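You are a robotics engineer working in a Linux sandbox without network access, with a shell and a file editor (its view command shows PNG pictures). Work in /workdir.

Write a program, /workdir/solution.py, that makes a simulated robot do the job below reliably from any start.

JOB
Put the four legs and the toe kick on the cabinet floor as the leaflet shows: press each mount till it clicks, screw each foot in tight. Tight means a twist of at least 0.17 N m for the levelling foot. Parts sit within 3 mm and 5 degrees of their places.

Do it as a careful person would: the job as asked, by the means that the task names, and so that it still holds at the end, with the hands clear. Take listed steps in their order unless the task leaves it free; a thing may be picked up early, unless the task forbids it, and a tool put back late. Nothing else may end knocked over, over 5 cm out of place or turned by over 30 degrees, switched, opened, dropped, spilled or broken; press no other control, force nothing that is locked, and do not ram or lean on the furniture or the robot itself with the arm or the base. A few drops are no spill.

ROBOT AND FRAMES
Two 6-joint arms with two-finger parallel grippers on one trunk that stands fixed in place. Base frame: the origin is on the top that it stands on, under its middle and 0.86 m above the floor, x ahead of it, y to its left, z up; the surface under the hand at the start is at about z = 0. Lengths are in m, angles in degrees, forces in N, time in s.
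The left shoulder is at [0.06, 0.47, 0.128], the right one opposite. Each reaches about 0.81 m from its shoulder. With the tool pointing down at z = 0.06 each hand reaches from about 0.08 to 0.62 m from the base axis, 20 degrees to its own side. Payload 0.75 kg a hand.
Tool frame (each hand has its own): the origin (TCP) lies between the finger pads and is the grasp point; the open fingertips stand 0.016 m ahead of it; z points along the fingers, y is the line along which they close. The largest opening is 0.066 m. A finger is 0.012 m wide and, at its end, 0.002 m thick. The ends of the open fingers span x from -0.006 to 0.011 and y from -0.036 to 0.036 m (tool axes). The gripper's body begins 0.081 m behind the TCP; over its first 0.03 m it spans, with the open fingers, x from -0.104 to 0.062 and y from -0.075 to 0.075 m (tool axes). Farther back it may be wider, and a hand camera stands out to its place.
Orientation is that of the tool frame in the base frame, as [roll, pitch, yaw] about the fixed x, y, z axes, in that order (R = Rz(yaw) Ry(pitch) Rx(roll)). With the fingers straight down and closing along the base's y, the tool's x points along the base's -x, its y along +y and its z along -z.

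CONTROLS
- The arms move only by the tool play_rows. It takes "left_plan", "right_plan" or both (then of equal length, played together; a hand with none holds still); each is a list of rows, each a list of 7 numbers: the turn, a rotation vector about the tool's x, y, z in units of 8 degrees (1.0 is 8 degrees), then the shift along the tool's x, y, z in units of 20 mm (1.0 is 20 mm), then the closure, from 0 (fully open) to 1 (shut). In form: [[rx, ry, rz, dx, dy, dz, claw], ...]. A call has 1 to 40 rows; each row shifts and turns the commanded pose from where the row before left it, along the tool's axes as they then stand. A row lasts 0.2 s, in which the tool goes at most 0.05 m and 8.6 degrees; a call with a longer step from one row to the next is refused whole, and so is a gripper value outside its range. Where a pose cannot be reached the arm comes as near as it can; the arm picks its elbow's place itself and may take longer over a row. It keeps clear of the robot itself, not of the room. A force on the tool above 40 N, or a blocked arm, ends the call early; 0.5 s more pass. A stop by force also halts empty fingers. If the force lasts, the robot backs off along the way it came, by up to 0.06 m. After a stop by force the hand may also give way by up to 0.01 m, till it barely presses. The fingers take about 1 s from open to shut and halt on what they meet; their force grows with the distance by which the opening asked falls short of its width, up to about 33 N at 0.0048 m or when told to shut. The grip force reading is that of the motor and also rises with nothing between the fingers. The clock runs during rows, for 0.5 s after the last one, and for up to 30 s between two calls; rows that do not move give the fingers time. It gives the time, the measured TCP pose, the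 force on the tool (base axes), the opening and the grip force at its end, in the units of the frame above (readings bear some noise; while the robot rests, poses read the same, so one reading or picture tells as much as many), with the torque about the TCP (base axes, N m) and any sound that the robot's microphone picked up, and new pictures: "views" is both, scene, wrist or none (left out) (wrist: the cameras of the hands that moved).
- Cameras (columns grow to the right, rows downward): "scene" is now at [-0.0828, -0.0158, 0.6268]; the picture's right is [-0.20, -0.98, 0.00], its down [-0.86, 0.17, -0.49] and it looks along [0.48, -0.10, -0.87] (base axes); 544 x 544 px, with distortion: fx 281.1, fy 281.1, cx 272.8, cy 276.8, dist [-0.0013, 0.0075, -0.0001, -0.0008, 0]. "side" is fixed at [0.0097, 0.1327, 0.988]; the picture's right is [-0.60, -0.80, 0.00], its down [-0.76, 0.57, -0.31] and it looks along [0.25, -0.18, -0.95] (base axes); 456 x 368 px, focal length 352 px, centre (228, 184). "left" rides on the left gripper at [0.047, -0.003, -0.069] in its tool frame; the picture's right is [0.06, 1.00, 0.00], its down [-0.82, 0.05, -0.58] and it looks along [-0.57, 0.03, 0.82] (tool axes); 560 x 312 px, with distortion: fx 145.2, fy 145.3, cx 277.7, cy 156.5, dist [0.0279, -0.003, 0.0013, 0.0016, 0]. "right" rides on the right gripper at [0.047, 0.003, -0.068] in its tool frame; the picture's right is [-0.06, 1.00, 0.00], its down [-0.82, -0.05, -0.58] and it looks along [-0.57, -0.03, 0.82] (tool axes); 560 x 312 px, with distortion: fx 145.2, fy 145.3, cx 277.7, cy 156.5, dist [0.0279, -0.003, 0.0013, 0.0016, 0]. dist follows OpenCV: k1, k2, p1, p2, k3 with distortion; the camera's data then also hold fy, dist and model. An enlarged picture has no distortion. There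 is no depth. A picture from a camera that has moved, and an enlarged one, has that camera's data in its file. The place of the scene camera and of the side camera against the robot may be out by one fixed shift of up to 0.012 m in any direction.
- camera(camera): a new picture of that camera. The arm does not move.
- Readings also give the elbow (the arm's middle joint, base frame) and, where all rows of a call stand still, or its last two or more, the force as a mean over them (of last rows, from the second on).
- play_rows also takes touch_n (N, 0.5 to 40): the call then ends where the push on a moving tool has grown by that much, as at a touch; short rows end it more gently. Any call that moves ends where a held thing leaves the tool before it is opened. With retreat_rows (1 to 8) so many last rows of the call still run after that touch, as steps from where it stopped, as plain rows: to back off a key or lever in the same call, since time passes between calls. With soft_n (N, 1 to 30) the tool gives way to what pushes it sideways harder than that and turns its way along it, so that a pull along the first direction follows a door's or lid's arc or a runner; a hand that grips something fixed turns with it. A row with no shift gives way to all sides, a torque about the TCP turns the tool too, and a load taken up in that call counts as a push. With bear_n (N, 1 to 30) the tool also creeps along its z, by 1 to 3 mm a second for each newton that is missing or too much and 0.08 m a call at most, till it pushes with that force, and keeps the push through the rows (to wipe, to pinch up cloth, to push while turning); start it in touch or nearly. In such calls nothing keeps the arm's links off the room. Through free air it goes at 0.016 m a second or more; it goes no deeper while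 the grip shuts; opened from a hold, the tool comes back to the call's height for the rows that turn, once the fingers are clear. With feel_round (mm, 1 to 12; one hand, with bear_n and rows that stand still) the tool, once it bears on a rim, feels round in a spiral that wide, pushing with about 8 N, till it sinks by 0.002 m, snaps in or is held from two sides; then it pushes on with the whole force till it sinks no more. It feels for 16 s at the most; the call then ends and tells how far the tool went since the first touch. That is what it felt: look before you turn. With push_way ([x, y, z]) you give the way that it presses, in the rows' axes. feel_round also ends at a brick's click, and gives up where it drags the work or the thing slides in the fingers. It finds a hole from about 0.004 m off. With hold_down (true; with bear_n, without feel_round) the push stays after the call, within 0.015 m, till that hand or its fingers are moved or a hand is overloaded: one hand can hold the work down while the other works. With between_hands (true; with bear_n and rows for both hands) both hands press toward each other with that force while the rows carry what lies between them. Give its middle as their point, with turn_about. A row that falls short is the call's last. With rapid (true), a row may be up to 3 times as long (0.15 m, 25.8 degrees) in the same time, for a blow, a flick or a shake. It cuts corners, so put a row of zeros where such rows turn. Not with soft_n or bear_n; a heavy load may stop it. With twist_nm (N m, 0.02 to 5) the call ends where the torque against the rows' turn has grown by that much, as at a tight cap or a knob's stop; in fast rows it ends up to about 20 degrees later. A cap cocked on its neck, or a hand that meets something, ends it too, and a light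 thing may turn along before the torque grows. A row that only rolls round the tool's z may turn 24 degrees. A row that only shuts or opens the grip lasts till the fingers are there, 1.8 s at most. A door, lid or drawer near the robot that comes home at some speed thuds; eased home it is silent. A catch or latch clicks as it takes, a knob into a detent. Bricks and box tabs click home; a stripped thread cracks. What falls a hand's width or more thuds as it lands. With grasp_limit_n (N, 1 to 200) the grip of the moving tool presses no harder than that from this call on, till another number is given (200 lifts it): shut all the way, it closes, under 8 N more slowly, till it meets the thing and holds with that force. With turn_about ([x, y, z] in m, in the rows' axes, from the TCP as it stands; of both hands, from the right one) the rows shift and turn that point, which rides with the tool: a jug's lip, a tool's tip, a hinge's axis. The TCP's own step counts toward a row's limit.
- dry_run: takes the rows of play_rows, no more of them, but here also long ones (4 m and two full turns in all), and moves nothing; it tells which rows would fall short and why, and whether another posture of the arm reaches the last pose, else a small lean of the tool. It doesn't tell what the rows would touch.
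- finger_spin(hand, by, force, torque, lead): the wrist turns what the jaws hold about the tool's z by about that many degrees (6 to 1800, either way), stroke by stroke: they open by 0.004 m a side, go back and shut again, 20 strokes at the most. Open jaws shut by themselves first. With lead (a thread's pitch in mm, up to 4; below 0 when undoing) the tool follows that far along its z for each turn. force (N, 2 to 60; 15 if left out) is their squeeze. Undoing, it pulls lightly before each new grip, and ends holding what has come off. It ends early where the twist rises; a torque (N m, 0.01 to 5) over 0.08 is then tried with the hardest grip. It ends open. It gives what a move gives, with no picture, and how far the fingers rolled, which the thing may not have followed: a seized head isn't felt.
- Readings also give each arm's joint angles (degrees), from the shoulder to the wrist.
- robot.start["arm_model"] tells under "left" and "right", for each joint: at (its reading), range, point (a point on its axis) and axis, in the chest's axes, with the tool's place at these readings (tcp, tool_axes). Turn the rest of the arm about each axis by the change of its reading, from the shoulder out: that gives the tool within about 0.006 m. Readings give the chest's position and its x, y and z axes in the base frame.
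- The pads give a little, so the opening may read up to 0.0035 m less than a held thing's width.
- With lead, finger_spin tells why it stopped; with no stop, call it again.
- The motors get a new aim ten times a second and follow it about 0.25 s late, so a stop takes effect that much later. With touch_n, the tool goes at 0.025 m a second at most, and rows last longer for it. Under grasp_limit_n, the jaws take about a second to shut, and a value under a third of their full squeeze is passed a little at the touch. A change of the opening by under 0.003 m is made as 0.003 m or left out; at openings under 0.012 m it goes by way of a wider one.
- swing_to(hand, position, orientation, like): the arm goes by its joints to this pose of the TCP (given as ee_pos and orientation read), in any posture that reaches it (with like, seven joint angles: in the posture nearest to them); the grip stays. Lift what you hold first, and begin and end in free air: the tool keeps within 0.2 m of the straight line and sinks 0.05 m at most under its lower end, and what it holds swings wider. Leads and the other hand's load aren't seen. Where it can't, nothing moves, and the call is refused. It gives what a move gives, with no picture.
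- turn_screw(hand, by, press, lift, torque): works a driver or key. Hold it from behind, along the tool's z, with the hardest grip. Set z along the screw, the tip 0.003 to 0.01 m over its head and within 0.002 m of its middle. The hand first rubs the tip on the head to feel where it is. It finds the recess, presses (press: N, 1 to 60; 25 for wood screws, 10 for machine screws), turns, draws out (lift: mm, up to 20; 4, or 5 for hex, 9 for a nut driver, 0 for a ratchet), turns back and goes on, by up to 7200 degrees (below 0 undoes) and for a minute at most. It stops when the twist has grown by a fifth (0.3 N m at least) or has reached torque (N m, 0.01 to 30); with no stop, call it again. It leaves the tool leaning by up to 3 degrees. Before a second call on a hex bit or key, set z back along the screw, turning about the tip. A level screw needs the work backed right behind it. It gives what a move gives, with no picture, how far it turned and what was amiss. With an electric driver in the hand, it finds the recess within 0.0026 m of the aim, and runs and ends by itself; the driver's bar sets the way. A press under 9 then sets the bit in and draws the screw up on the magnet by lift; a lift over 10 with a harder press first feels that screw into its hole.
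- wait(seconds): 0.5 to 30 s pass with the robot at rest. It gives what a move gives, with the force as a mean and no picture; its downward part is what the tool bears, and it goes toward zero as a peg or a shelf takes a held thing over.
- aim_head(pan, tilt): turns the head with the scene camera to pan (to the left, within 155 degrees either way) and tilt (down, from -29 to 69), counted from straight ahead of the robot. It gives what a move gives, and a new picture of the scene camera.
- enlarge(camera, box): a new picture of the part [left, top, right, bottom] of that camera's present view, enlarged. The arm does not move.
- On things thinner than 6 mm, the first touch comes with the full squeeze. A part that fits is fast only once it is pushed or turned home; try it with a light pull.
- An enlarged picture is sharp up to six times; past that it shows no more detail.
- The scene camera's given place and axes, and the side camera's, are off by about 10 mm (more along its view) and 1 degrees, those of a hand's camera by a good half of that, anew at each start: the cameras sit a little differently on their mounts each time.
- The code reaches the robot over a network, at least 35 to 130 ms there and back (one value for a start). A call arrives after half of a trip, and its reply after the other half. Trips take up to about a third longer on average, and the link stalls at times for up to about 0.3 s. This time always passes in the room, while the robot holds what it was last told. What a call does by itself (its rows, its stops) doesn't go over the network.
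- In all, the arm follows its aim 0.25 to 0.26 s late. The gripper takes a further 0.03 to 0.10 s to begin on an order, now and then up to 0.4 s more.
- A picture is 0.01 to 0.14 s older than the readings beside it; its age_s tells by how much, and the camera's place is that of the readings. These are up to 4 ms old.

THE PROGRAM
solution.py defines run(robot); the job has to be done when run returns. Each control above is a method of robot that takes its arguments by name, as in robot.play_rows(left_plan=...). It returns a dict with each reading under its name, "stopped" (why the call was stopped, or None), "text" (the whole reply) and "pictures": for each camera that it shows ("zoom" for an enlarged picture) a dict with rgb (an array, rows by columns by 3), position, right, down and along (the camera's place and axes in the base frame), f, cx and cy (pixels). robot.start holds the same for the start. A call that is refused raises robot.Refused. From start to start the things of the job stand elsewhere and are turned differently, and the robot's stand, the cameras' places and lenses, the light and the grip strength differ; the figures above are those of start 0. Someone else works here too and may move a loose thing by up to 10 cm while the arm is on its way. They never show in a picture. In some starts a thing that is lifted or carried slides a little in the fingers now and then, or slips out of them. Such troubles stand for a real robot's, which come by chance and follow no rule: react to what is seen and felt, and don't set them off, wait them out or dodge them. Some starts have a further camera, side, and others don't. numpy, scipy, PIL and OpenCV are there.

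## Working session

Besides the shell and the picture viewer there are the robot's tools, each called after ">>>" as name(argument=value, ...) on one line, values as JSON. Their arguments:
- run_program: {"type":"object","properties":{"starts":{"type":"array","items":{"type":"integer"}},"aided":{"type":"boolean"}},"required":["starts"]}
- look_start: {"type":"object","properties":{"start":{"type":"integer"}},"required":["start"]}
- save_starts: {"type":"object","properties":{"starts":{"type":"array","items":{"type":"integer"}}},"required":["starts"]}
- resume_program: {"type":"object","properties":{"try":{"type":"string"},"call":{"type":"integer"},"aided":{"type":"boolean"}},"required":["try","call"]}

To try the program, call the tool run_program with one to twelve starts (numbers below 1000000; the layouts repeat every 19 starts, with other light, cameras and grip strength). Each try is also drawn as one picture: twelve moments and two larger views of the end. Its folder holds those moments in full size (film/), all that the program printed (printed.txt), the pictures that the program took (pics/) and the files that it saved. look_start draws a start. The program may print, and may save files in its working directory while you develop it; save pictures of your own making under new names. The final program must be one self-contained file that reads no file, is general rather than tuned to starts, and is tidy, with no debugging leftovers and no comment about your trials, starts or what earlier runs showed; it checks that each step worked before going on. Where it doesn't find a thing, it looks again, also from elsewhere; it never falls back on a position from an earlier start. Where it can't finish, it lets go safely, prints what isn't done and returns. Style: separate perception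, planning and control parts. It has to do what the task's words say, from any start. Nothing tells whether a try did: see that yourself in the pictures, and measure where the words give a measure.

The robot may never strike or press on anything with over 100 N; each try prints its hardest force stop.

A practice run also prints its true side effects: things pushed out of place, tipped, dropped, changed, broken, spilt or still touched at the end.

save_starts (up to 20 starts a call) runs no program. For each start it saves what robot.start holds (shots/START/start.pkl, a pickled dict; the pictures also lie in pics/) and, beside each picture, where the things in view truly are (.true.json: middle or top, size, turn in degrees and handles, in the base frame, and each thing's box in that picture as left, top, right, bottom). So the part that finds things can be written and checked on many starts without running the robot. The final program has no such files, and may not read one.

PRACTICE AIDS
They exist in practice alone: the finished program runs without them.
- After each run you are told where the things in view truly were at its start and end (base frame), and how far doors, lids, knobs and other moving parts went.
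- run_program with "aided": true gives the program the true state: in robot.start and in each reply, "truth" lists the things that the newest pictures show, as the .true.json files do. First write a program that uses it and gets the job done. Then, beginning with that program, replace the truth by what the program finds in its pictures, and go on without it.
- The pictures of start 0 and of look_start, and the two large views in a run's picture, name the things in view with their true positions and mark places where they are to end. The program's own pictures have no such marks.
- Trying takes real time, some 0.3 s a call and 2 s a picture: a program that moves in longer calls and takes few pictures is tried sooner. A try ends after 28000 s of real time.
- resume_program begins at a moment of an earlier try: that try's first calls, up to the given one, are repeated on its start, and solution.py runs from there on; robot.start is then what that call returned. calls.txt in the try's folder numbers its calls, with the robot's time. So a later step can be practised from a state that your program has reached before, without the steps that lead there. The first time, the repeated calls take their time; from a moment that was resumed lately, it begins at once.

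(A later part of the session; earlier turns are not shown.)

```bash
cd /workdir; cat src/60_planning.py
```

```text
# ----------------------------------------------------------------------------
# Planning
# ----------------------------------------------------------------------------

Move = namedtuple('Move', 'cost side pose opening aim', defaults=(np.inf, None, None, None, None))
SPINS = [frame(rot_z(a)) for a in rad(np.arange(0, 360, 15))]
# Height at which the pads touch a part, how that changes as the tool leans, and the most it may lean.
HOLDS = {MOUNT: (0.007, 0.009, 90), TUBE: (0.021, 0, 170), KICK: (0.026, 0, 50), FOOT: (0.011, -0.001, 140)}
REGRASP_COST = 3.5
HOLE_REACH, OVERHANG = 0.548, 0.01
# The room round its own shoulder that an arm keeps its hand out of.
PEDESTAL = Ring(0.112, -0.2, 0.06)
HAND_POINTS = hand_points(FULL_GAP)


def cheapest(moves):
    return min(moves, key=lambda move: move.cost, default=Move())


def grasp(shape, lean):
    """The tool's pose on a part; it leans about the line along which the fingers close."""
    low, rise, _ = HOLDS[shape]
    across = (KICK.FACE + KICK.BACK) / 2 if shape is KICK else 0
    return backed(frame(rot_y(np.pi + rad(lean)), [0, across, low + rise * abs(np.sin(rad(lean)))]), PAD)


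def grasps(shape):
    """All grasps of a part, each with its cost, the straightest first."""
    for lean in sorted(range(-HOLDS[shape][2], HOLDS[shape][2] + 1, 10), key=abs):
        for roll in (SPINS[0], SPINS[12]) if shape is KICK else SPINS[:1]:
            yield min(abs(lean) / 40, 1.5), grasp(shape, lean) @ roll


def spins(shape):
    return SPINS[:1] if shape is KICK else SPINS


def clearance(points, obstacles, enough=0.03):
    """The least distance from each set of points (last but one axis) to the obstacles."""
    flat = points.reshape(-1, 3)
    room = np.full(len(flat), enough)
    for body in obstacles:
        near = ((flat - body.place) ** 2).sum(1) < (body.shape.radius + enough) ** 2
        if near.any():
            room[near] = np.minimum(room[near], body.distance(flat[near]))
    return room.reshape(points.shape[:-1]).min(-1)


def carried(poses, points):
    """The points as they lie with each of the poses."""
    poses = np.asarray(poses)
    return points @ np.swapaxes(poses[..., :3, :3], -1, -2) + poses[..., None, :3, 3]


def arc(start, goal, bump, count):
    """A joint path that eases in and out, while the shoulder lifts the arm by the bump on the way."""
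    share = np.arange(1, count + 1) / count
    path = start + np.outer(share ** 2 * (3 - 2 * share), goal - start)
    path[:, 1] -= bump * np.sin(np.pi * share)
    return path


def pointing_down(place, yaw=0.0):
    return frame(rot_z(yaw) @ rot_y(np.pi), place)


class Planner:
    """Chooses arms, grasps, paths and places from what is known about the table."""

    def __init__(self, table, arms):
        self.table, self.arms = table, arms
        self.failed = []

    def strain(self, side, pose):
        """How awkward a pose is for an arm; infinite if it cannot take it."""
        joints = self.arms[side].model.joints(pose)
        if joints is None:
            return np.inf
        _, _, elbow, twist, bend, roll = abs(deg(joints))
        if elbow < 25 or twist > 80 or deg(joints[4]) < 14 or bend > 120 or roll > 166:
            return np.inf
        if elbow > 135 and PEDESTAL.distance(apply(pose, HAND_POINTS) - self.arms[side].model.shoulder).min() < 0:
            return np.inf
        return (max(0, 55 - elbow) / 40 + max(0, 30 - bend) / 20 + max(0, roll - 130) / 80 + (twist / 70) ** 2
                + 0.08 * abs(joints - self.arms[side].joints).sum())

    def caution(self, side, pose):
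        """A cost for being like the moves that have failed."""
        return sum(np.exp(-(norm(pose[:3, 3] - move.pose[:3, 3]) / 0.05) ** 2)
                   * (0.4 + 1.2 * (move.side == side) * (pose[:3, 1] @ move.pose[:3, 1]) ** 4
                      * np.exp(-(angle_between(pose[:3, 2], move.pose[:3, 2]) / 20) ** 2)) for move in self.failed)

    def reach(self, side, place):
        model = self.arms[side].model
        return norm((place - model.shoulder - model.shift)[..., :2], axis=-1)

    def best_pose(self, side, poses, width, rise, obstacles, steepest=62):
        """The best of the tool poses at which to grip or let go of a thing of that width.

        The hand has to get there along its fingers, and straight down from the height rise."""
        poses = np.array([pose for pose in poses if tilt_of(pose) > 180 - steepest])
        costs = np.array([self.strain(side, pose) + 0.8 * ((180 - tilt_of(pose)) / 45) ** 2 for pose in poses])
        if not np.isfinite(costs).any():
            return Move()
        poses, costs = poses[np.isfinite(costs)], costs[np.isfinite(costs)]
        ways = [[pose, backed(pose, 0.015), backed(pose, 0.035), raised(pose, rise / 2), raised(pose, rise)]
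                for pose in poses]
        costs += [0.5 * max(self.strain(side, way[2]), self.strain(side, way[4])) + self.caution(side, way[0])
                  for way in ways]
        moves = []
        for spare, extra, least in ((0.022, 0, 0.002), (0.011, 0.8, 0.002), (0.007, 3, -0.001)):
            opening = min(width + spare, FULL_GAP)
            room = clearance(carried(ways, hand_points(opening)), obstacles).min(1)
            totals = costs + extra + np.where(room < least, np.inf, 3 * (1 - np.minimum(room / 0.016, 1)) ** 2)
            moves.append(Move(totals.min(), side, poses[totals.argmin()], opening))
            if cheapest(moves).cost < costs.min() + (0.8 if not extra else 3):
                break
        return cheapest(moves)

    def seat_for(self, side, held, seats):
        """The best way to put a held part into one of the seats."""
        fitting, obstacles, back = FITTINGS[held.shape], self.table.everything, inverse(held.pose)
        return cheapest(self.best_pose(side, [self.table.target(seat) @ spin @ back for spin in spins(held.shape)],
                                       fitting.width, fitting.travel + 0.014, obstacles, 54)._replace(aim=seat)
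                        for seat in seats)

    def stands(self, shape, seats, but=None):
        """Free places to set a part down, from where it can go to one of the seats, or else that are out of the way.

        Each is a cost and the poses in which the part may rest there."""
        table, stands = self.table, []
        things = [body for body in table.assembly[1:] + table.loose if body is not but] + self.panel_track()
        helpers = [side for side in SIDES
                   if any(self.reach(side, table.mouths(seat).mean(0)) < HOLE_REACH + 0.03 for seat in seats)]
        for ground in table.grounds[0 if seats else 1:2]:
            steps = (np.linspace(-half, half, int(half / 0.0175) * 2 + 1) for half in ground.shape.HALF - 0.04)
            for place in apply(ground.pose, lattice(*steps, [0])):
                reach = min((self.reach(side, place) for side in helpers), default=0)
                for tilt in FITTINGS[shape].rests if reach < 0.54 else ():
                    count = 12 if tilt or shape is KICK else 1
                    poses = [frame(rot_z(yaw_of(ground.pose) + 2 * np.pi * k / count) @ rot_y(rad(tilt)), place)
                             for k in range(count)]
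                    poses = np.array([raised(pose, place[2] - apply(pose, shape.points)[:, 2].min()) for pose in poses])
                    points = carried(poses, shape.points[::5])
                    room = clearance(points, things, 0.05)
                    points[..., 2] = np.maximum(points[..., 2], place[2] + 0.008)
                    free = (room > 0.012) & (clearance(points, table.everything[-3:] + [table.panel]) > 0.0075)
                    if free.any():
                        cost = tilt / 40 + max(0, reach - 0.44) * 10 + (0.05 - room[free].min()) * 30
                        stands.append((cost, poses[free]))
        return sorted(stands, key=lambda stand: stand[0])

    def stand_for(self, side, held, stands):
        """The best way to set a held part down."""
        best, back, tried = Move(), inverse(held.pose), 0
        for cost, rests in stands:
            poses = [rest @ spin @ back for rest in rests for spin in spins(held.shape)[::1 if len(rests) == 1 else 6]]
            if cost > best.cost - 0.5 or tried == 10:
                break
            if self.reach(side, rests[0][:3, 3]) < 0.56 and max(map(tilt_of, poses)) > 125:
                move = self.best_pose(side, poses, FITTINGS[held.shape].width, 0.05, self.table.everything, 55)
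                best, tried = cheapest([best, move._replace(cost=move.cost + cost)]), tried + 1
        return best

    def pick(self, bodies, seats):
        """The best grasp of one of the bodies: to fit it at once, or else to set it down and take it anew."""
        shape, best = bodies[0].shape, Move()
        for extra in (0, REGRASP_COST) if seats else (REGRASP_COST,):
            stands = self.stands(shape, seats, bodies[0] if len(bodies) == 1 else None) if 0 < extra < best.cost - 2 else []
            for cost, hold in grasps(shape) if stands or not extra else ():
                held = Body(shape, inverse(hold))
                for side in SIDES if cost + extra < best.cost - 0.3 else ():
                    move = cheapest(self.best_pose(
                        side, [body.pose @ spin @ hold for spin in spins(shape)],
                        FITTINGS[shape].width, 0.035, [other for other in self.table.everything if other is not body]
                    )._replace(aim=(body, held)) for body in bodies if self.reach(side, body.place) < 0.8)
                    if move.cost + cost + extra < best.cost:
                        then = self.stand_for(side, held, stands) if extra else self.seat_for(side, held, seats)
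                        best = cheapest([best, move._replace(cost=move.cost + cost + extra + then.cost)])
        return best

    def put(self, side, seats):
        """The best way to get rid of the part in a hand: aim is its seat, or None where it is set down."""
        held = self.table.held[side]
        move = self.seat_for(side, held, seats)
        if move.cost > REGRASP_COST + 1:
            aside = self.stand_for(side, held, self.stands(held.shape, seats))
            move = cheapest([move, aside._replace(cost=aside.cost + REGRASP_COST)])
        return move

    def from_above(self, seat, hold, width):
        """The best way to bring the upright tool to a placed part; hold is its pose in the part's frame."""
        body = self.table.part(seat)
        place = apply(body.pose, hold[:3, 3])
        yaws = yaw_of(body.pose) + rad([0, 180] if seat.shape is KICK else np.arange(0, 360, 15))
        others = [other for other in self.table.everything if not other.same(body)]
        return cheapest(self.best_pose(side, [pointing_down(place, yaw) for yaw in yaws], width, 0.02, others)
                        for side in SIDES)

    def stroke(self, seat):
        """The arm to screw a foot in, the wrist's angle at which to begin a stroke, and the stroke's length."""
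        body = self.table.part(seat)
        place = body.place + grasp(FOOT, 0)[:3, 3]
        others = [other for other in self.table.everything if not other.same(body)]
        rolls, options = np.arange(-165, 166, 15), []
        for side, arm in self.arms.items():
            joints = self.upright(side, raised(frame(None, place), 0.015)[:3, 3], 0)
            if joints is not None:
                poses = [shifted(arm.model.pose(np.r_[joints[:5], rad(roll)]), -0.018 * UP) for roll in rolls]
                free = np.r_[0, clearance(carried(poses, HAND_POINTS), others) > 0.004, 0]
                for first, end in np.flatnonzero(np.diff(free)).reshape(-1, 2):
                    options.append((end - first - 20 * self.reach(side, place), side, rolls[first], rolls[end - 1]))
        if not options:
            raise Trouble('no arm can turn the foot')
        _, side, first, last = max(options)
        return side, rad(first), last - first

    def upright(self, side, place, roll):
        """The joints that point the tool down at a place with the wrist at the given roll, or None."""
        model = self.arms[side].model
        joints = model.joints(pointing_down(place, np.arctan2(*(place - model.shoulder)[1::-1])))
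        return None if joints is None else np.r_[joints[:5], roll]

    def on_foot(self, side, seat, roll):
        """The tool's pose to turn a foot, with the wrist at the given roll."""
        joints = self.upright(side, self.table.part(seat).place + grasp(FOOT, 0)[:3, 3], roll)
        if joints is None:
            raise Trouble('the foot is out of reach')
        return self.arms[side].model.pose(joints)

    def firm_way(self, side, seat):
        """The level way, rather toward the panel's middle, in which an arm is stiffest at a seat."""
        place = self.table.part(seat).place
        way = unit((place - self.arms[side].model.shoulder) * [1, 1, 0])
        return way if way @ (self.table.panel.place - place) > 0 else -way

    def hover(self, side, pose, opening):
        """Where to look from before going on to a pose."""
        for way in (0.08, 0.06, 0.045):
            room = clearance(apply(backed(pose, way), hand_points(opening)), self.table.everything)
            if room > 0.01 and np.isfinite(self.strain(side, backed(pose, way))):
                return backed(pose, way)
        return backed(pose, 0.035)

    def lookout(self, side, pose, seat):
        """A pose near the given one from which the hand camera sees past the held part to the seat's mouth."""
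        arm, held = self.arms[side], self.table.held[side]
        if seat.shape is KICK:
            return raised(pose, FITTINGS[KICK].travel + 0.03)
        rim = self.table.mouths(seat) + circle(0.01 if seat.shape is MOUNT else 0.017, 0.001, 12)[0]
        points = np.r_[hand_points(arm.gap), held.points[::4]]
        level = [unit(way - way[2] * UP) for way in pose[:3, :2].T]
        best = -np.inf, raised(pose, FITTINGS[seat.shape].travel + 0.014)
        for back, aside, up in lattice([0, 0.02, 0.035, 0.05, 0.065], [0, -0.04, 0.04], [0.018, 0.035, 0.06]):
            place = shifted(pose, -back * level[0] + aside * level[1] + (FITTINGS[seat.shape].travel + up) * UP)
            eye = place @ arm.model.camera
            local = apply(inverse(eye), rim)
            seen = ((abs(local[:, :2]) < local[:, 2:] * [1.5, 0.98]).all(1)
                    & ~hidden(rim, eye[:3, 3], [held.moved(place), Body(gripper(arm.gap), place)]
                              + self.table.assembly[1:] + self.table.loose))
            merit = seen.mean() - 3 * norm([back, aside, up])
            if merit > best[0] and np.isfinite(self.strain(side, place)) and clearance(
                    apply(place, points), self.table.everything) > 0.012:
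                best = merit, place
        return best[1]

    def end_view(self, tube):
        """The best way to look into one end of a fallen tube."""
        moves, others = [], [body for body in self.table.everything if body is not tube]
        for side, arm in self.arms.items():
            for end, out, yaw in lattice([1, -1], [0.75, 0.3, -0.1], rad(np.arange(0, 360, 30))):
                way = end * tube.axis
                mouth, sight = tube.place + TUBE.half * way, unit(UP + out * unit(way * [1, 1, 0]))
                turn = pointing_down([0, 0, 0], yaw)[:3, :3]
                turn = aligning(turn @ unit(np.array([-0.55, 0, 1])), -sight) @ turn
                pose = frame(turn, mouth + 0.19 * sight - turn @ arm.model.camera[:3, 3])
                if (way @ sight > 0.45 and tilt_of(pose) > 135 and not hidden(mouth[None], mouth + 0.19 * sight, others)
                        and clearance(apply(pose, HAND_POINTS), others) > 0.012):
                    moves.append(Move(self.strain(side, pose) - 2 * way @ sight, side, pose))
        return cheapest(moves)

    def bump(self, side, goal):
        """The least lift of the shoulder that keeps the hand and its load clear on the way to a posture."""
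        arm = self.arms[side]
        if self.table.panel is None:
            return 0.0
        points = hand_points(max(arm.gap, FULL_GAP * (1 - arm.claw)))
        if side in self.table.held:
            points = np.r_[points, self.table.held[side].points[::4]]
        share = np.arange(21) / 20
        way = norm(arm.model.pose(goal)[:3, 3] - arm.pose[:3, 3])
        shortfalls = {}
        for bump in (0, 0.04, 0.1, 0.18, 0.28, 0.4):
            poses = [arm.model.pose(joints) for joints in (arm.joints, *arc(arm.joints, goal, bump, 20))]
            room = clearance(carried(poses, points), self.table.everything)
            wanted = np.minimum(room[0] - 0.002 + 0.15 * way * share, room[-1] - 0.002 + 0.15 * way * (1 - share))
            shortfalls[bump] = (np.minimum(wanted, 0.025) - room).max()
            if shortfalls[bump] <= 0:
                break
        return min(shortfalls, key=shortfalls.get)

    def parked(self, side):
        return self.arms[side].model.read_joints(pointing_down([0.24, -0.42 * SIDES[side], 0.28], rad(16) * SIDES[side]))

    def panel_views(self, side):
        """Postures, as different as can be, from which a hand camera sees the panel."""
        model, middle, sign = self.arms[side].model, self.table.panel.place, SIDES[side]
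        outward = unit((middle - model.shoulder) * [1, 1, 0])
        for spin, pitch, roll, z in ((0, 0, 0, 0.21), (80, 0, 0, 0.17), (70, 22, -18, 0.17), (0, 32, 0, 0.16),
                                     (-70, 22, 18, 0.17), (-85, 0, 0, 0.17), (-20, -18, 0, 0.19)):
            turn = (rot_z(np.arctan2(outward[1], outward[0])) @ rot_y(-rad(pitch)) @ rot([rad(roll), 0, 0])
                    @ rot_y(np.pi) @ rot_z(rad(spin * sign)))
            look = turn @ [-0.2, 0, 1]
            place = middle + look / look[2] * (z + 0.069 - PANEL_Z) - turn @ model.camera[:3, 3]
            place = np.array([np.clip(place[0], 0.15, 0.4), place[1], z])
            for nearer in np.arange(0, 0.4, 0.01):
                pose = frame(turn, place - nearer * outward)
                joints = model.joints(pose)
                if joints is not None and joints[2] > rad(35) and clearance(
                        apply(pose, HAND_POINTS), self.table.everything) > 0.022:
                    yield joints
                    break

    def table_views(self, side):
        """Poses from which a hand camera sees its side of the board."""
        for x, y, yaw in ((0.36, 0.16, 180), (0.2, 0.2, 90), (0.3, 0.25, 0)):
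            pose = pointing_down([x, -y * SIDES[side], 0.27], rad(yaw + 45) * SIDES[side])
            if np.isfinite(self.strain(side, pose)):
                yield pose

    def margins(self, holes):
        """By how much each hole is near enough to the board to bear a push, and within an arm's reach."""
        inside = BOARD.HALF - abs(apply(inverse(self.table.board.pose), holes)[..., :2])
        return np.minimum(inside.min(-1) + OVERHANG, HOLE_REACH - np.min([self.reach(side, holes) for side in SIDES], 0))

    def panel_shift(self):
        """A short shift of the panel after which all holes can be worked at, or None if none is needed or will do."""
        table = self.table
        holes = apply(table.panel.pose, PANEL.HOLES)
        margin = self.margins(holes).min()
        if margin > 0.005:
            return None
        spots = lattice(*(np.arange(-half, half, 0.004) for half in BOARD.HALF), [0.006])
        posts = np.concatenate([apply(table.board.pose, spots[BOARD.distance(spots) < 0.001])]
                               + [body.points for body in table.loose if body.shape is KICK])
        posts[:, 2] = PANEL_Z - 0.009
        shifts = lattice(*[np.arange(-0.2, 0.2, 0.002)] * 2, [0])
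        margins = self.margins(holes + shifts[:, None]).min(1)
        merits = np.minimum(margins, 0.025) - 0.1 * norm(shifts, axis=1)
        for k in np.argsort(-merits):
            if margins[k] > max(0, margin + 0.006) and all(
                    table.panel.distance(posts - share * shifts[k]).min() > 0.004 * share for share in (1, 0.7, 0.4)):
                return shifts[k]
        return None

    def panel_track(self):
        """The room that the panel needs to be shifted."""
        shift = self.panel_shift()
        if shift is None:
            return []
        room = Shape('track', [Block.box([*-PANEL.HALF - 0.012, -0.02], [*PANEL.HALF + 0.012, 0.2])])
        return [Body(room, shifted(self.table.panel.pose, shift * share)) for share in (0.4, 0.8, 1.1)]
```

```bash
cd /workdir; cat src/70_arm.py; cat devrun.py; cat solution_dev.py; cat lg.sh
```

```text
# ----------------------------------------------------------------------------
# Control: moving an arm
# ----------------------------------------------------------------------------

DEAD_BAND = rad([0.20, 0.62, 0.55, 0.25, 0.12, 0.32])
STIFFNESS = np.array([43.0, 265.0, 227.0, 10.0, 37.0, 10.4])


class Arm:
    """Moves one arm along joint paths and makes up for the friction in its joints."""

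    def __init__(self, robot, side):
        self.robot, self.side = robot, side
        self.model = Kinematics(side)
        self.claw = 0.0
        self.heard = ''
        self.take(robot.start)
        self.forget_aim()
        self.lens = Picture(robot.start['pictures'][side])
        self.model.camera = self.model.given_camera = inverse(self.read_pose) @ self.lens.pose

    def take(self, reply):
        self.reply = reply
        self.heard += str(reply.get('heard', ''))
        turn = Rotation.from_euler('xyz', self.reading('orientation'), degrees=True)
        self.read_pose = frame(turn.as_matrix(), self.reading('ee_pos'))
        sign = SIDES[self.side]
        coarse = rad(self.reading('joint angles'))[[0, 1, 3, 4, 5, 6]] * [sign, 1, 1, sign, 1, sign]
        fine = self.model.read_joints(self.read_pose, coarse[3])
        self.joints = fine if fine is not None and abs(fine - coarse).max() < rad(0.6) else coarse
        return reply

    def reading(self, name):
        return self.reply[f'{self.side}_{name}']

    @property
    def pose(self):
        return self.model.pose(self.joints)

    @property
    def eye(self):
        return self.pose @ self.model.camera

    @property
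    def gap(self):
        return self.reading('finger_gap')

    def play(self, rows, **options):
        return self.take(self.robot.play_rows(**{f'{self.side}_plan': rows}, **options))

    def rows(self, aims):
        """Rows that lead the command through the given joint aims."""
        rows, last = [], self.model.read_pose(self.aim)
        for aim in aims:
            pose = self.model.read_pose(aim)
            turn, shift = rotvec(last[:3, :3].T @ pose[:3, :3]), pose[:3, 3] - last[:3, 3]
            count = int(max(1, np.ceil(norm(shift) / 0.048), np.ceil(deg(norm(turn)) / 8.4)))
            for k in range(count):
                local = (last[:3, :3] @ rot(turn * k / count)).T @ shift
                rows.append([float(x) for x in (*deg(turn) / 8 / count, *local / 0.02 / count, self.claw)])
            last = pose
        return rows

    def command(self, aims, **options):
        """Plays joint aims; tells whether they were played to the end."""
        rows = self.rows(aims)
        for first in range(0, len(rows), 40):
            reply = self.play(rows[first:first + 40], **options)
            if reply['stopped'] or any('out of reach' in key for key in reply):
                self.forget_aim()
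                return False
        self.aim = aims[-1].copy()
        return True

    def forget_aim(self):
        self.aim, self.heading = self.joints.copy(), np.zeros(6)

    def follow(self, path, **options):
        """Follows a joint path, each joint's aim leading by its dead band."""
        aims, turned_at = [], self.joints.copy()
        lead = self.aim - self.joints - DEAD_BAND * self.heading
        for joints in path:
            travel = joints - turned_at
            moved = (abs(travel) > rad(0.12)) | (travel * self.heading > 0)
            self.heading = np.where(moved, np.sign(travel), self.heading)
            turned_at = np.where(moved, joints, turned_at)
            aims.append(joints + lead + DEAD_BAND * self.heading)
        return self.command(aims + aims[-1:], **options)

    def sweep(self, goal, bump=0.0):
        """Goes to a posture by an arc of the joints."""
        way = norm(self.model.read_pose(goal)[:3, 3] - self.read_pose[:3, 3]) + 0.7 * bump
        count = int(np.ceil(1.5 * max(way / 0.033, deg(abs(goal - self.joints).max()) / 8, 0.5)))
        arrived = self.follow(arc(self.joints, goal, bump, count + (way > 0.01)))
        if arrived and way > 0.05:
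            self.aim = self.joints + DEAD_BAND * self.heading
        return arrived

    def line(self, goal, speed=0.01, **options):
        """Goes straight to a pose, speed metres a row."""
        start = self.pose
        twist = difference(goal, start)
        count = int(np.ceil(max(norm(twist[:3]) / speed, deg(norm(twist[3:])) / 5, 1)))
        path = [self.model.joints(twisted(start, twist * (k + 1) / count)) for k in range(count)]
        if any(joints is None for joints in path):
            return False
        return self.follow(path, **options)

    def settle(self, goal, way, tolerance, tries=5):
        """Nudges the joints until the tool is at the pose, less exactly along the way; returns the miss."""
        for left in range(tries, -1, -1):
            miss = difference(goal, self.pose)
            shift = miss[:3] - np.clip(miss[:3] @ unit(way), -0.0012, 0.0012) * unit(way)
            askew = deg(norm(miss[3:])) > 0.9
            if not left or norm(shift) < tolerance and not askew:
                break
            joints = self.model.joints(goal)
            error = joints - self.joints if askew and joints is not None else self.shift_error(shift)
            heading = np.where(abs(error) > rad(0.03), np.sign(error), 0)
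            slack = abs(heading - self.heading) * heading * DEAD_BAND * 0.6
            self.heading = np.where(heading != 0, heading, self.heading)
            aim = self.aim + slack + error * abs(heading)
            if not self.command([aim, aim]):
                break
        return norm(shift)

    def approach(self, goal, way, steps, tolerance):
        """Comes to a pose from the offset way in steps, each correcting the one before; tells whether it got there."""
        for share in np.linspace(1, 0, steps + 1)[1:]:
            pose = shifted(goal, share * way)
            if not self.line(pose) or norm(pose[:3, 3] - self.pose[:3, 3]) > 0.009:
                return False
        return self.settle(goal, way, tolerance) < 0.003

    def jacobian(self):
        here = self.pose
        return np.column_stack([difference(self.model.pose(self.joints + 1e-4 * step), here) / 1e-4
                                for step in np.eye(6)])

    def shift_error(self, shift):
        """The turns of the three big joints that shift the tool."""
        jacobian = self.jacobian()[:3, :3]
        return np.r_[np.linalg.solve(jacobian.T @ jacobian + 1e-4 * np.eye(3), jacobian.T @ shift), 0, 0, 0]

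    def give(self, force):
        """How far each joint's aim has to lie beyond its place for the tool to exert the force."""
        return self.jacobian()[:3].T @ force / STIFFNESS

    def push(self, force):
        aims = [self.aim + self.give(force) * share for share in (0.25, 0.5, 0.75, 1, 1)]
        return self.command(aims)

    def press(self, goal, most, done=lambda: False, pivot=None):
        """Goes straight down toward a pose and pushes harder, up to a force, for as long as it is held up.

        With a pivot, it twists to and fro about the upright through that point when it is held up short of the pose."""
        rate = np.linalg.lstsq(self.jacobian(), -np.r_[UP, 0, 0, 0], rcond=0.01)[0]
        heading = np.where(abs(rate) > 0.4, np.sign(rate), self.heading)
        lead = self.aim - self.joints + DEAD_BAND * (heading - self.heading)
        self.heading, force, drift, twist, pose = heading, 0.0, np.zeros(3), rad(7), goal
        step = np.clip(most / 7, 2.5, 4)
        while force <= most + 6 and not done():
            miss = pose[:3, 3] - self.pose[:3, 3]
            drift = np.clip(drift + 0.5 * miss * [1, 1, 0], -0.003, 0.003)
            joints = self.model.joints(shifted(pose, drift - (miss[2] + 0.003) * UP))
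            if joints is None or miss[2] > 0.004 or norm(miss[:2]) > 0.008:
                break
            if not self.command([joints + lead + self.give(-force * UP)] * 2):
                break
            progress = pose[2, 3] - self.pose[2, 3] - miss[2]
            if progress > 0.0045:
                force = max(0, force - step)
            elif progress < 0.0012:
                if self.reading('ft_force')[2] > most:
                    break
                force += step
                if pivot is not None and force > 18 and miss[2] < -0.0015:
                    twist = -twist
                    pose = frame(rot_z(twist), pivot) @ shifted(goal, -pivot)

    def wriggle(self, goal):
        """Sinks to a pose in small circles and turns, so that a close fit finds its way in."""
        height, path = self.pose[2, 3] - goal[2, 3], []
        for share in np.linspace(0, 1, 38):
            size, angle = min(1, 8 * share, 8 * (1 - share)), 10 * np.pi * share
            path.append(self.model.joints(twisted(goal, np.array([
                0.0013 * size * np.cos(angle), 0.0013 * size * np.sin(angle), height * (1 - share),
                0, 0, rad(0.6) * size * np.sin(0.6 * angle)]))))
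        if all(joints is not None for joints in path):
            self.follow(path)

    def relax(self):
        """Takes the load off the tool."""
        self.command([(self.aim + self.joints) / 2, self.joints])
        self.heading = np.zeros(6)

    def roll(self, angle, step=23.0, **options):
        """Turns the wrist by an angle in degrees; tells whether it got to the end."""
        count = int(np.ceil(abs(angle) / step + 1e-6))
        rows = [[0, 0, float(angle / count / 8), 0, 0, 0, self.claw]] * count + [[0, 0, 0, 0, 0, 0, self.claw]]
        if self.play(rows, **options)['stopped']:
            self.forget_aim()
            return False
        self.aim[5] += rad(angle)
        self.heading[5] = np.sign(angle)
        return True

    def set_opening(self, opening):
        """Sets the opening that the fingers take during the next move."""
        self.claw = float(np.clip(1 - opening / FULL_GAP, 0, 1))

    def grip(self, opening):
        self.set_opening(opening)
        if self.play([[0, 0, 0, 0, 0, 0, self.claw]])['stopped']:
            self.forget_aim()

    def holds(self, shape):
        return self.claw == 1 and -0.0055 < self.gap - FITTINGS[shape].width < 0.003


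"""dev wrapper: logging, overlays, checkpoints. solution.py = 'from devrun import run'"""
import sys,os,time,pickle,glob,shutil,traceback,io,re
import core
from core import *
from dev import overlay
np.set_printoptions(suppress=True,precision=1,linewidth=250)
SHAPES={'PANEL':PANEL,'BOARD':BOARD,'KICK':KICK,'MOUNT':MOUNT,'TUBE':TUBE,'FOOT':FOOT,'NEIGHBOURS':NEIGHBOURS,'ROOM':ROOM}
class S: n=0; t=0; truth=None; f=None; depth=0; robot=None; job=None; stop=None
def log(*a):
    if S.f: print('%4d %6.1f'%(S.n,S.t),'  '*S.depth+' '.join(str(x) for x in a),file=S.f,flush=True)
class Proxy:
    def __init__(s,r): s.r=r; s.Refused=r.Refused; s.start=r.start
    def __getattr__(s,name):
        def call(**k):
            try: reply=getattr(s.r,name)(**k)
            except s.r.Refused as e: log('REFUSED',name,e); raise
            S.n+=1; S.t=reply.get('time',S.t)
            if reply.get('truth'): S.truth=reply['truth']
            return reply
        return call
class P(pickle.Pickler):
    def persistent_id(s,o):
        for k,v in SHAPES.items():
            if o is v: return k
        if isinstance(o,Proxy): return 'robot'
        if S.robot is not None and o is S.robot.Refused: return 'refused'
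    def reducer_override(s,o):
        if isinstance(o,Picture): return (mkpic,(cv2.imencode('.png',o.rgb)[1],o.focal,o.centre,o.pose))
        return NotImplemented
def mkpic(png,f,c,pose): return Picture(dict(rgb=cv2.imdecode(png,1),f=f,cx=c[0]+.5,cy=c[1]+.5),pose)
class U(pickle.Unpickler):
    def persistent_load(s,k): return S.robot if k=='robot' else (S.robot and S.robot.Refused) if k=='refused' else SHAPES[k]
def dump(o,f): 
    with open(f,'wb') as h: P(h).dump(o)
def load(f): return U(open(f,'rb')).load()
def mm(v): return np.round(np.asarray(v)*1000,1)
def desc(x):
    if isinstance(x,Arm): return x.side
    if isinstance(x,Seat): return '%s%d'%(x.shape.name,x.hole)
    if isinstance(x,Shape): return x.name
    if isinstance(x,Body): return '%s@%s/%d°'%(x.shape.name,mm(x.place).round(),tilt_of(x.pose))
    if isinstance(x,Move): return 'Move(%.1f %s %s %s %s)'%(x.cost,x.side,desc(x.pose),x.opening and round(x.opening*1000),desc(x.aim))
    if isinstance(x,np.ndarray) and x.shape==(4,4): return '%s/%d°/%d'%(mm(x[:3,3]),180-tilt_of(x),deg(yaw_of(x)))
    if isinstance(x,(list,tuple)): return '['+' '.join(desc(y) for y in x)+']'
    if isinstance(x,float): return '%.4g'%x
    if isinstance(x,np.ndarray): return str(np.round(x,3).tolist())
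    return '' if callable(x) else str(x)
def wrap(cls,name,after=None):
    f=getattr(cls,name)
    def g(s,*a,**k):
        log(name,*[desc(x) for x in a],k or ''); S.depth+=1; t=time.process_time()
        try: r=f(s,*a,**k)
        except Trouble as e: log('!! TROUBLE',e); raise
        finally: S.depth-=1
        if after: after(s,r,time.process_time()-t,*a)
        return r
    setattr(cls,name,g)
def truth_of(shape,pose):
    if not S.truth: return ''
    c=apply(pose,[0,.0145,0] if shape is KICK else [0,0,-.009] if shape is PANEL else [0,0,0])
    L=[t for t in S.truth if shape.name in t['name']]
    if not L: return ''
    t=min(L,key=lambda t:norm(c-t['centre'])); return 'TRUE %s tilt %s yaw %s err %s'%(mm(t['centre']),t['tilt'],t['yaw'],mm(c-t['centre']))
_locate=core.locate
def locate(shape,guesses,pictures,occluders,tries,*a):
    t=time.process_time(); fit=_locate(shape,guesses,pictures,occluders,tries,*a); pose,share=fit[:2]; g=guesses[0].pose; d=difference(pose,g); who=sys._getframe(1).f_code.co_name.replace('look_','')
    log('  LOC',who,shape.name,'share %.2f/%d'%fit[1:],'at',mm(pose[:3,3]),'tilt %.1f'%tilt_of(pose),'d',mm(d[:3]),'%.1f°'%angle_between(pose[:3,2],g[:3,2]),'cpu %.1f'%(time.process_time()-t),truth_of(shape,pose))
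    tag='ov/%04d_%s'%(S.n,shape.name.split()[-1])
    if who not in('calibrate','lacks','panel_in'): dump(dict(shape=shape,guesses=guesses,pictures=pictures,who=who,occluders=[b for b in occluders],tries=tries,more=a,pose=pose,share=share,truth=S.truth),tag+'.pkl')
    return fit
def install():
    core.locate=locate
    for n in 'take_stock calibrate pick line_up deliver set_down insert check_seat press_home screw_in shift_panel back_off leave let_go close_in withdraw'.split():
        if hasattr(Job,n): wrap(Job,n)
    for n in 'pick put from_above stroke end_view'.split():
        f=getattr(Planner,n)
        def g(s,*a,f=f,n=n):
            t=time.process_time(); r=f(s,*a); log('  plan',n,desc(r),'cpu %.1f'%(time.process_time()-t)); return r
        setattr(Planner,n,g)
    for n in 'press relax push grip approach wriggle'.split(): wrap(Arm,n)
    play=Arm.play
    def p(s,rows,**o):
        r=play(s,rows,**o); T=s.pose
        log('  .',s.side[0],len(rows),mm(T[:3,3]),'%.1f°'%(180-tilt_of(T)),'q6 %.0f'%deg(s.joints[5]),'F',np.array(s.reading('ft_force')),'tz',s.reading('wrist_torque')[2],'gap %.1f'%(s.gap*1000),r['stopped'] or '',r.get('heard','') or '',*[k for k in r if 'out of reach' in k]); return r
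    Arm.play=p
    cal=Kinematics.calibrate
    def c(s,sg):
        m=cal(s,sg); log('CAL miss',mm(m),'off',deg(s.offsets),'shift',mm(s.shift),'cam',mm(s.camera[:3,3])); return m
    Kinematics.calibrate=c
    srun=Search.run
    def sr(s,exp):
        t=time.process_time(); f=srun(s,exp); log('SEARCH cpu %.1f'%(time.process_time()-t),'panel',desc(s.table.panel.pose),truth_of(PANEL,s.table.panel.pose))
        for b in f: log('   ',desc(b),'q %.2f'%getattr(b,'quality',-1),truth_of(b.shape,b.pose))
        cv2.imwrite('ov/%04d_survey.jpg'%S.n,overlay(s.picture,f+s.known+s.table.grounds[:2],scale=1,gamma=.8)[...,::-1]); dump(dict(picture=s.picture,table=s.table,expected=exp,truth=S.truth),'ov/%04d_survey.pkl'%S.n); return f
    Search.run=sr
    lk=Overview.lacks
    def lacks(s,body,things):
        others=[t for t in things if not t.same(body)]; fit=fit_pose(body.shape,guess(body.pose,.002,2),[s.picture],(.003,.002,.0015),others)
        r=lk(s,body,things); log('   SEAT',desc(body),'share %.2f'%fit.share,'colour %.2f sight %.2f'%s.colour_share(Body(body.shape,fit.pose),others),'LACKS'*int(r)); return r
    Overview.lacks=lacks
    nx=Job.next_step
    def n(s,shape):
        log('== STEP',shape.name,'home',len(s.table.home),'placed',len(s.table.placed))
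        R={h:a.reply for h,a in s.arms.items()}
        for a in s.arms.values(): a.reply={k:v for k,v in a.reply.items() if k not in('pictures',)}
        dump(dict(job=s,n=S.n,t=S.t,shape=shape),'ck/%04d.pkl'%S.n)
        if S.stop and S.stop(s,shape): raise KeyboardInterrupt
        return nx(s,shape)
    Job.next_step=n
def run(robot,stop=None):
    os.makedirs('ov',exist_ok=True); os.makedirs('ck',exist_ok=True); shutil.copy('/workdir/core.py','core_used.py')
    S.f=open('log.txt','w'); S.robot=Proxy(robot); S.stop=stop; install(); S.t=robot.start['time']
    try:
        if S.t<.01: job=Job(S.robot)
        else:
            k=os.getcwd().split('_')[-1]; job=None
            for f in sorted(glob.glob('/workdir/runs/*_%s/log.txt'%k),reverse=True):
                for l in open(f):
                    if '== STEP' in l and abs(float(l.split()[1])-S.t)<.151 and job is None:
                        D=load(os.path.dirname(f)+'/ck/%04d.pkl'%int(l.split()[0]))
                        if all(norm(np.array(a.reading('ee_pos'))-robot.start[h+'_ee_pos'])<.002 for h,a in D['job'].arms.items()): job=D['job']; S.n=D['n']; log('resumed from',f)
            job.failures=Trouble,robot.Refused; job.fumbles=0
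        S.job=job; job.run()
    except KeyboardInterrupt: print('dev stop')
    except Exception: log(traceback.format_exc()); print(traceback.format_exc()[-600:])
    log('END cpu %.0f'%time.process_time())
import sys; sys.path.insert(0,'/workdir')
import devrun
def run(robot): devrun.run(robot,lambda j,s: devrun.S.t>2300)
# lg.sh run from to [all]  : log lines between call numbers
awk -v a=$2 -v b=$3 '$1>=a && $1<=b' runs/$1/log.txt | if [ -z "$4" ]; then grep -v '  \. [lr] '; else cat; fi | sed 's/  */ /g; s/ cpu 0\.[0-9]//' | cut -c1-${W:-200}
```

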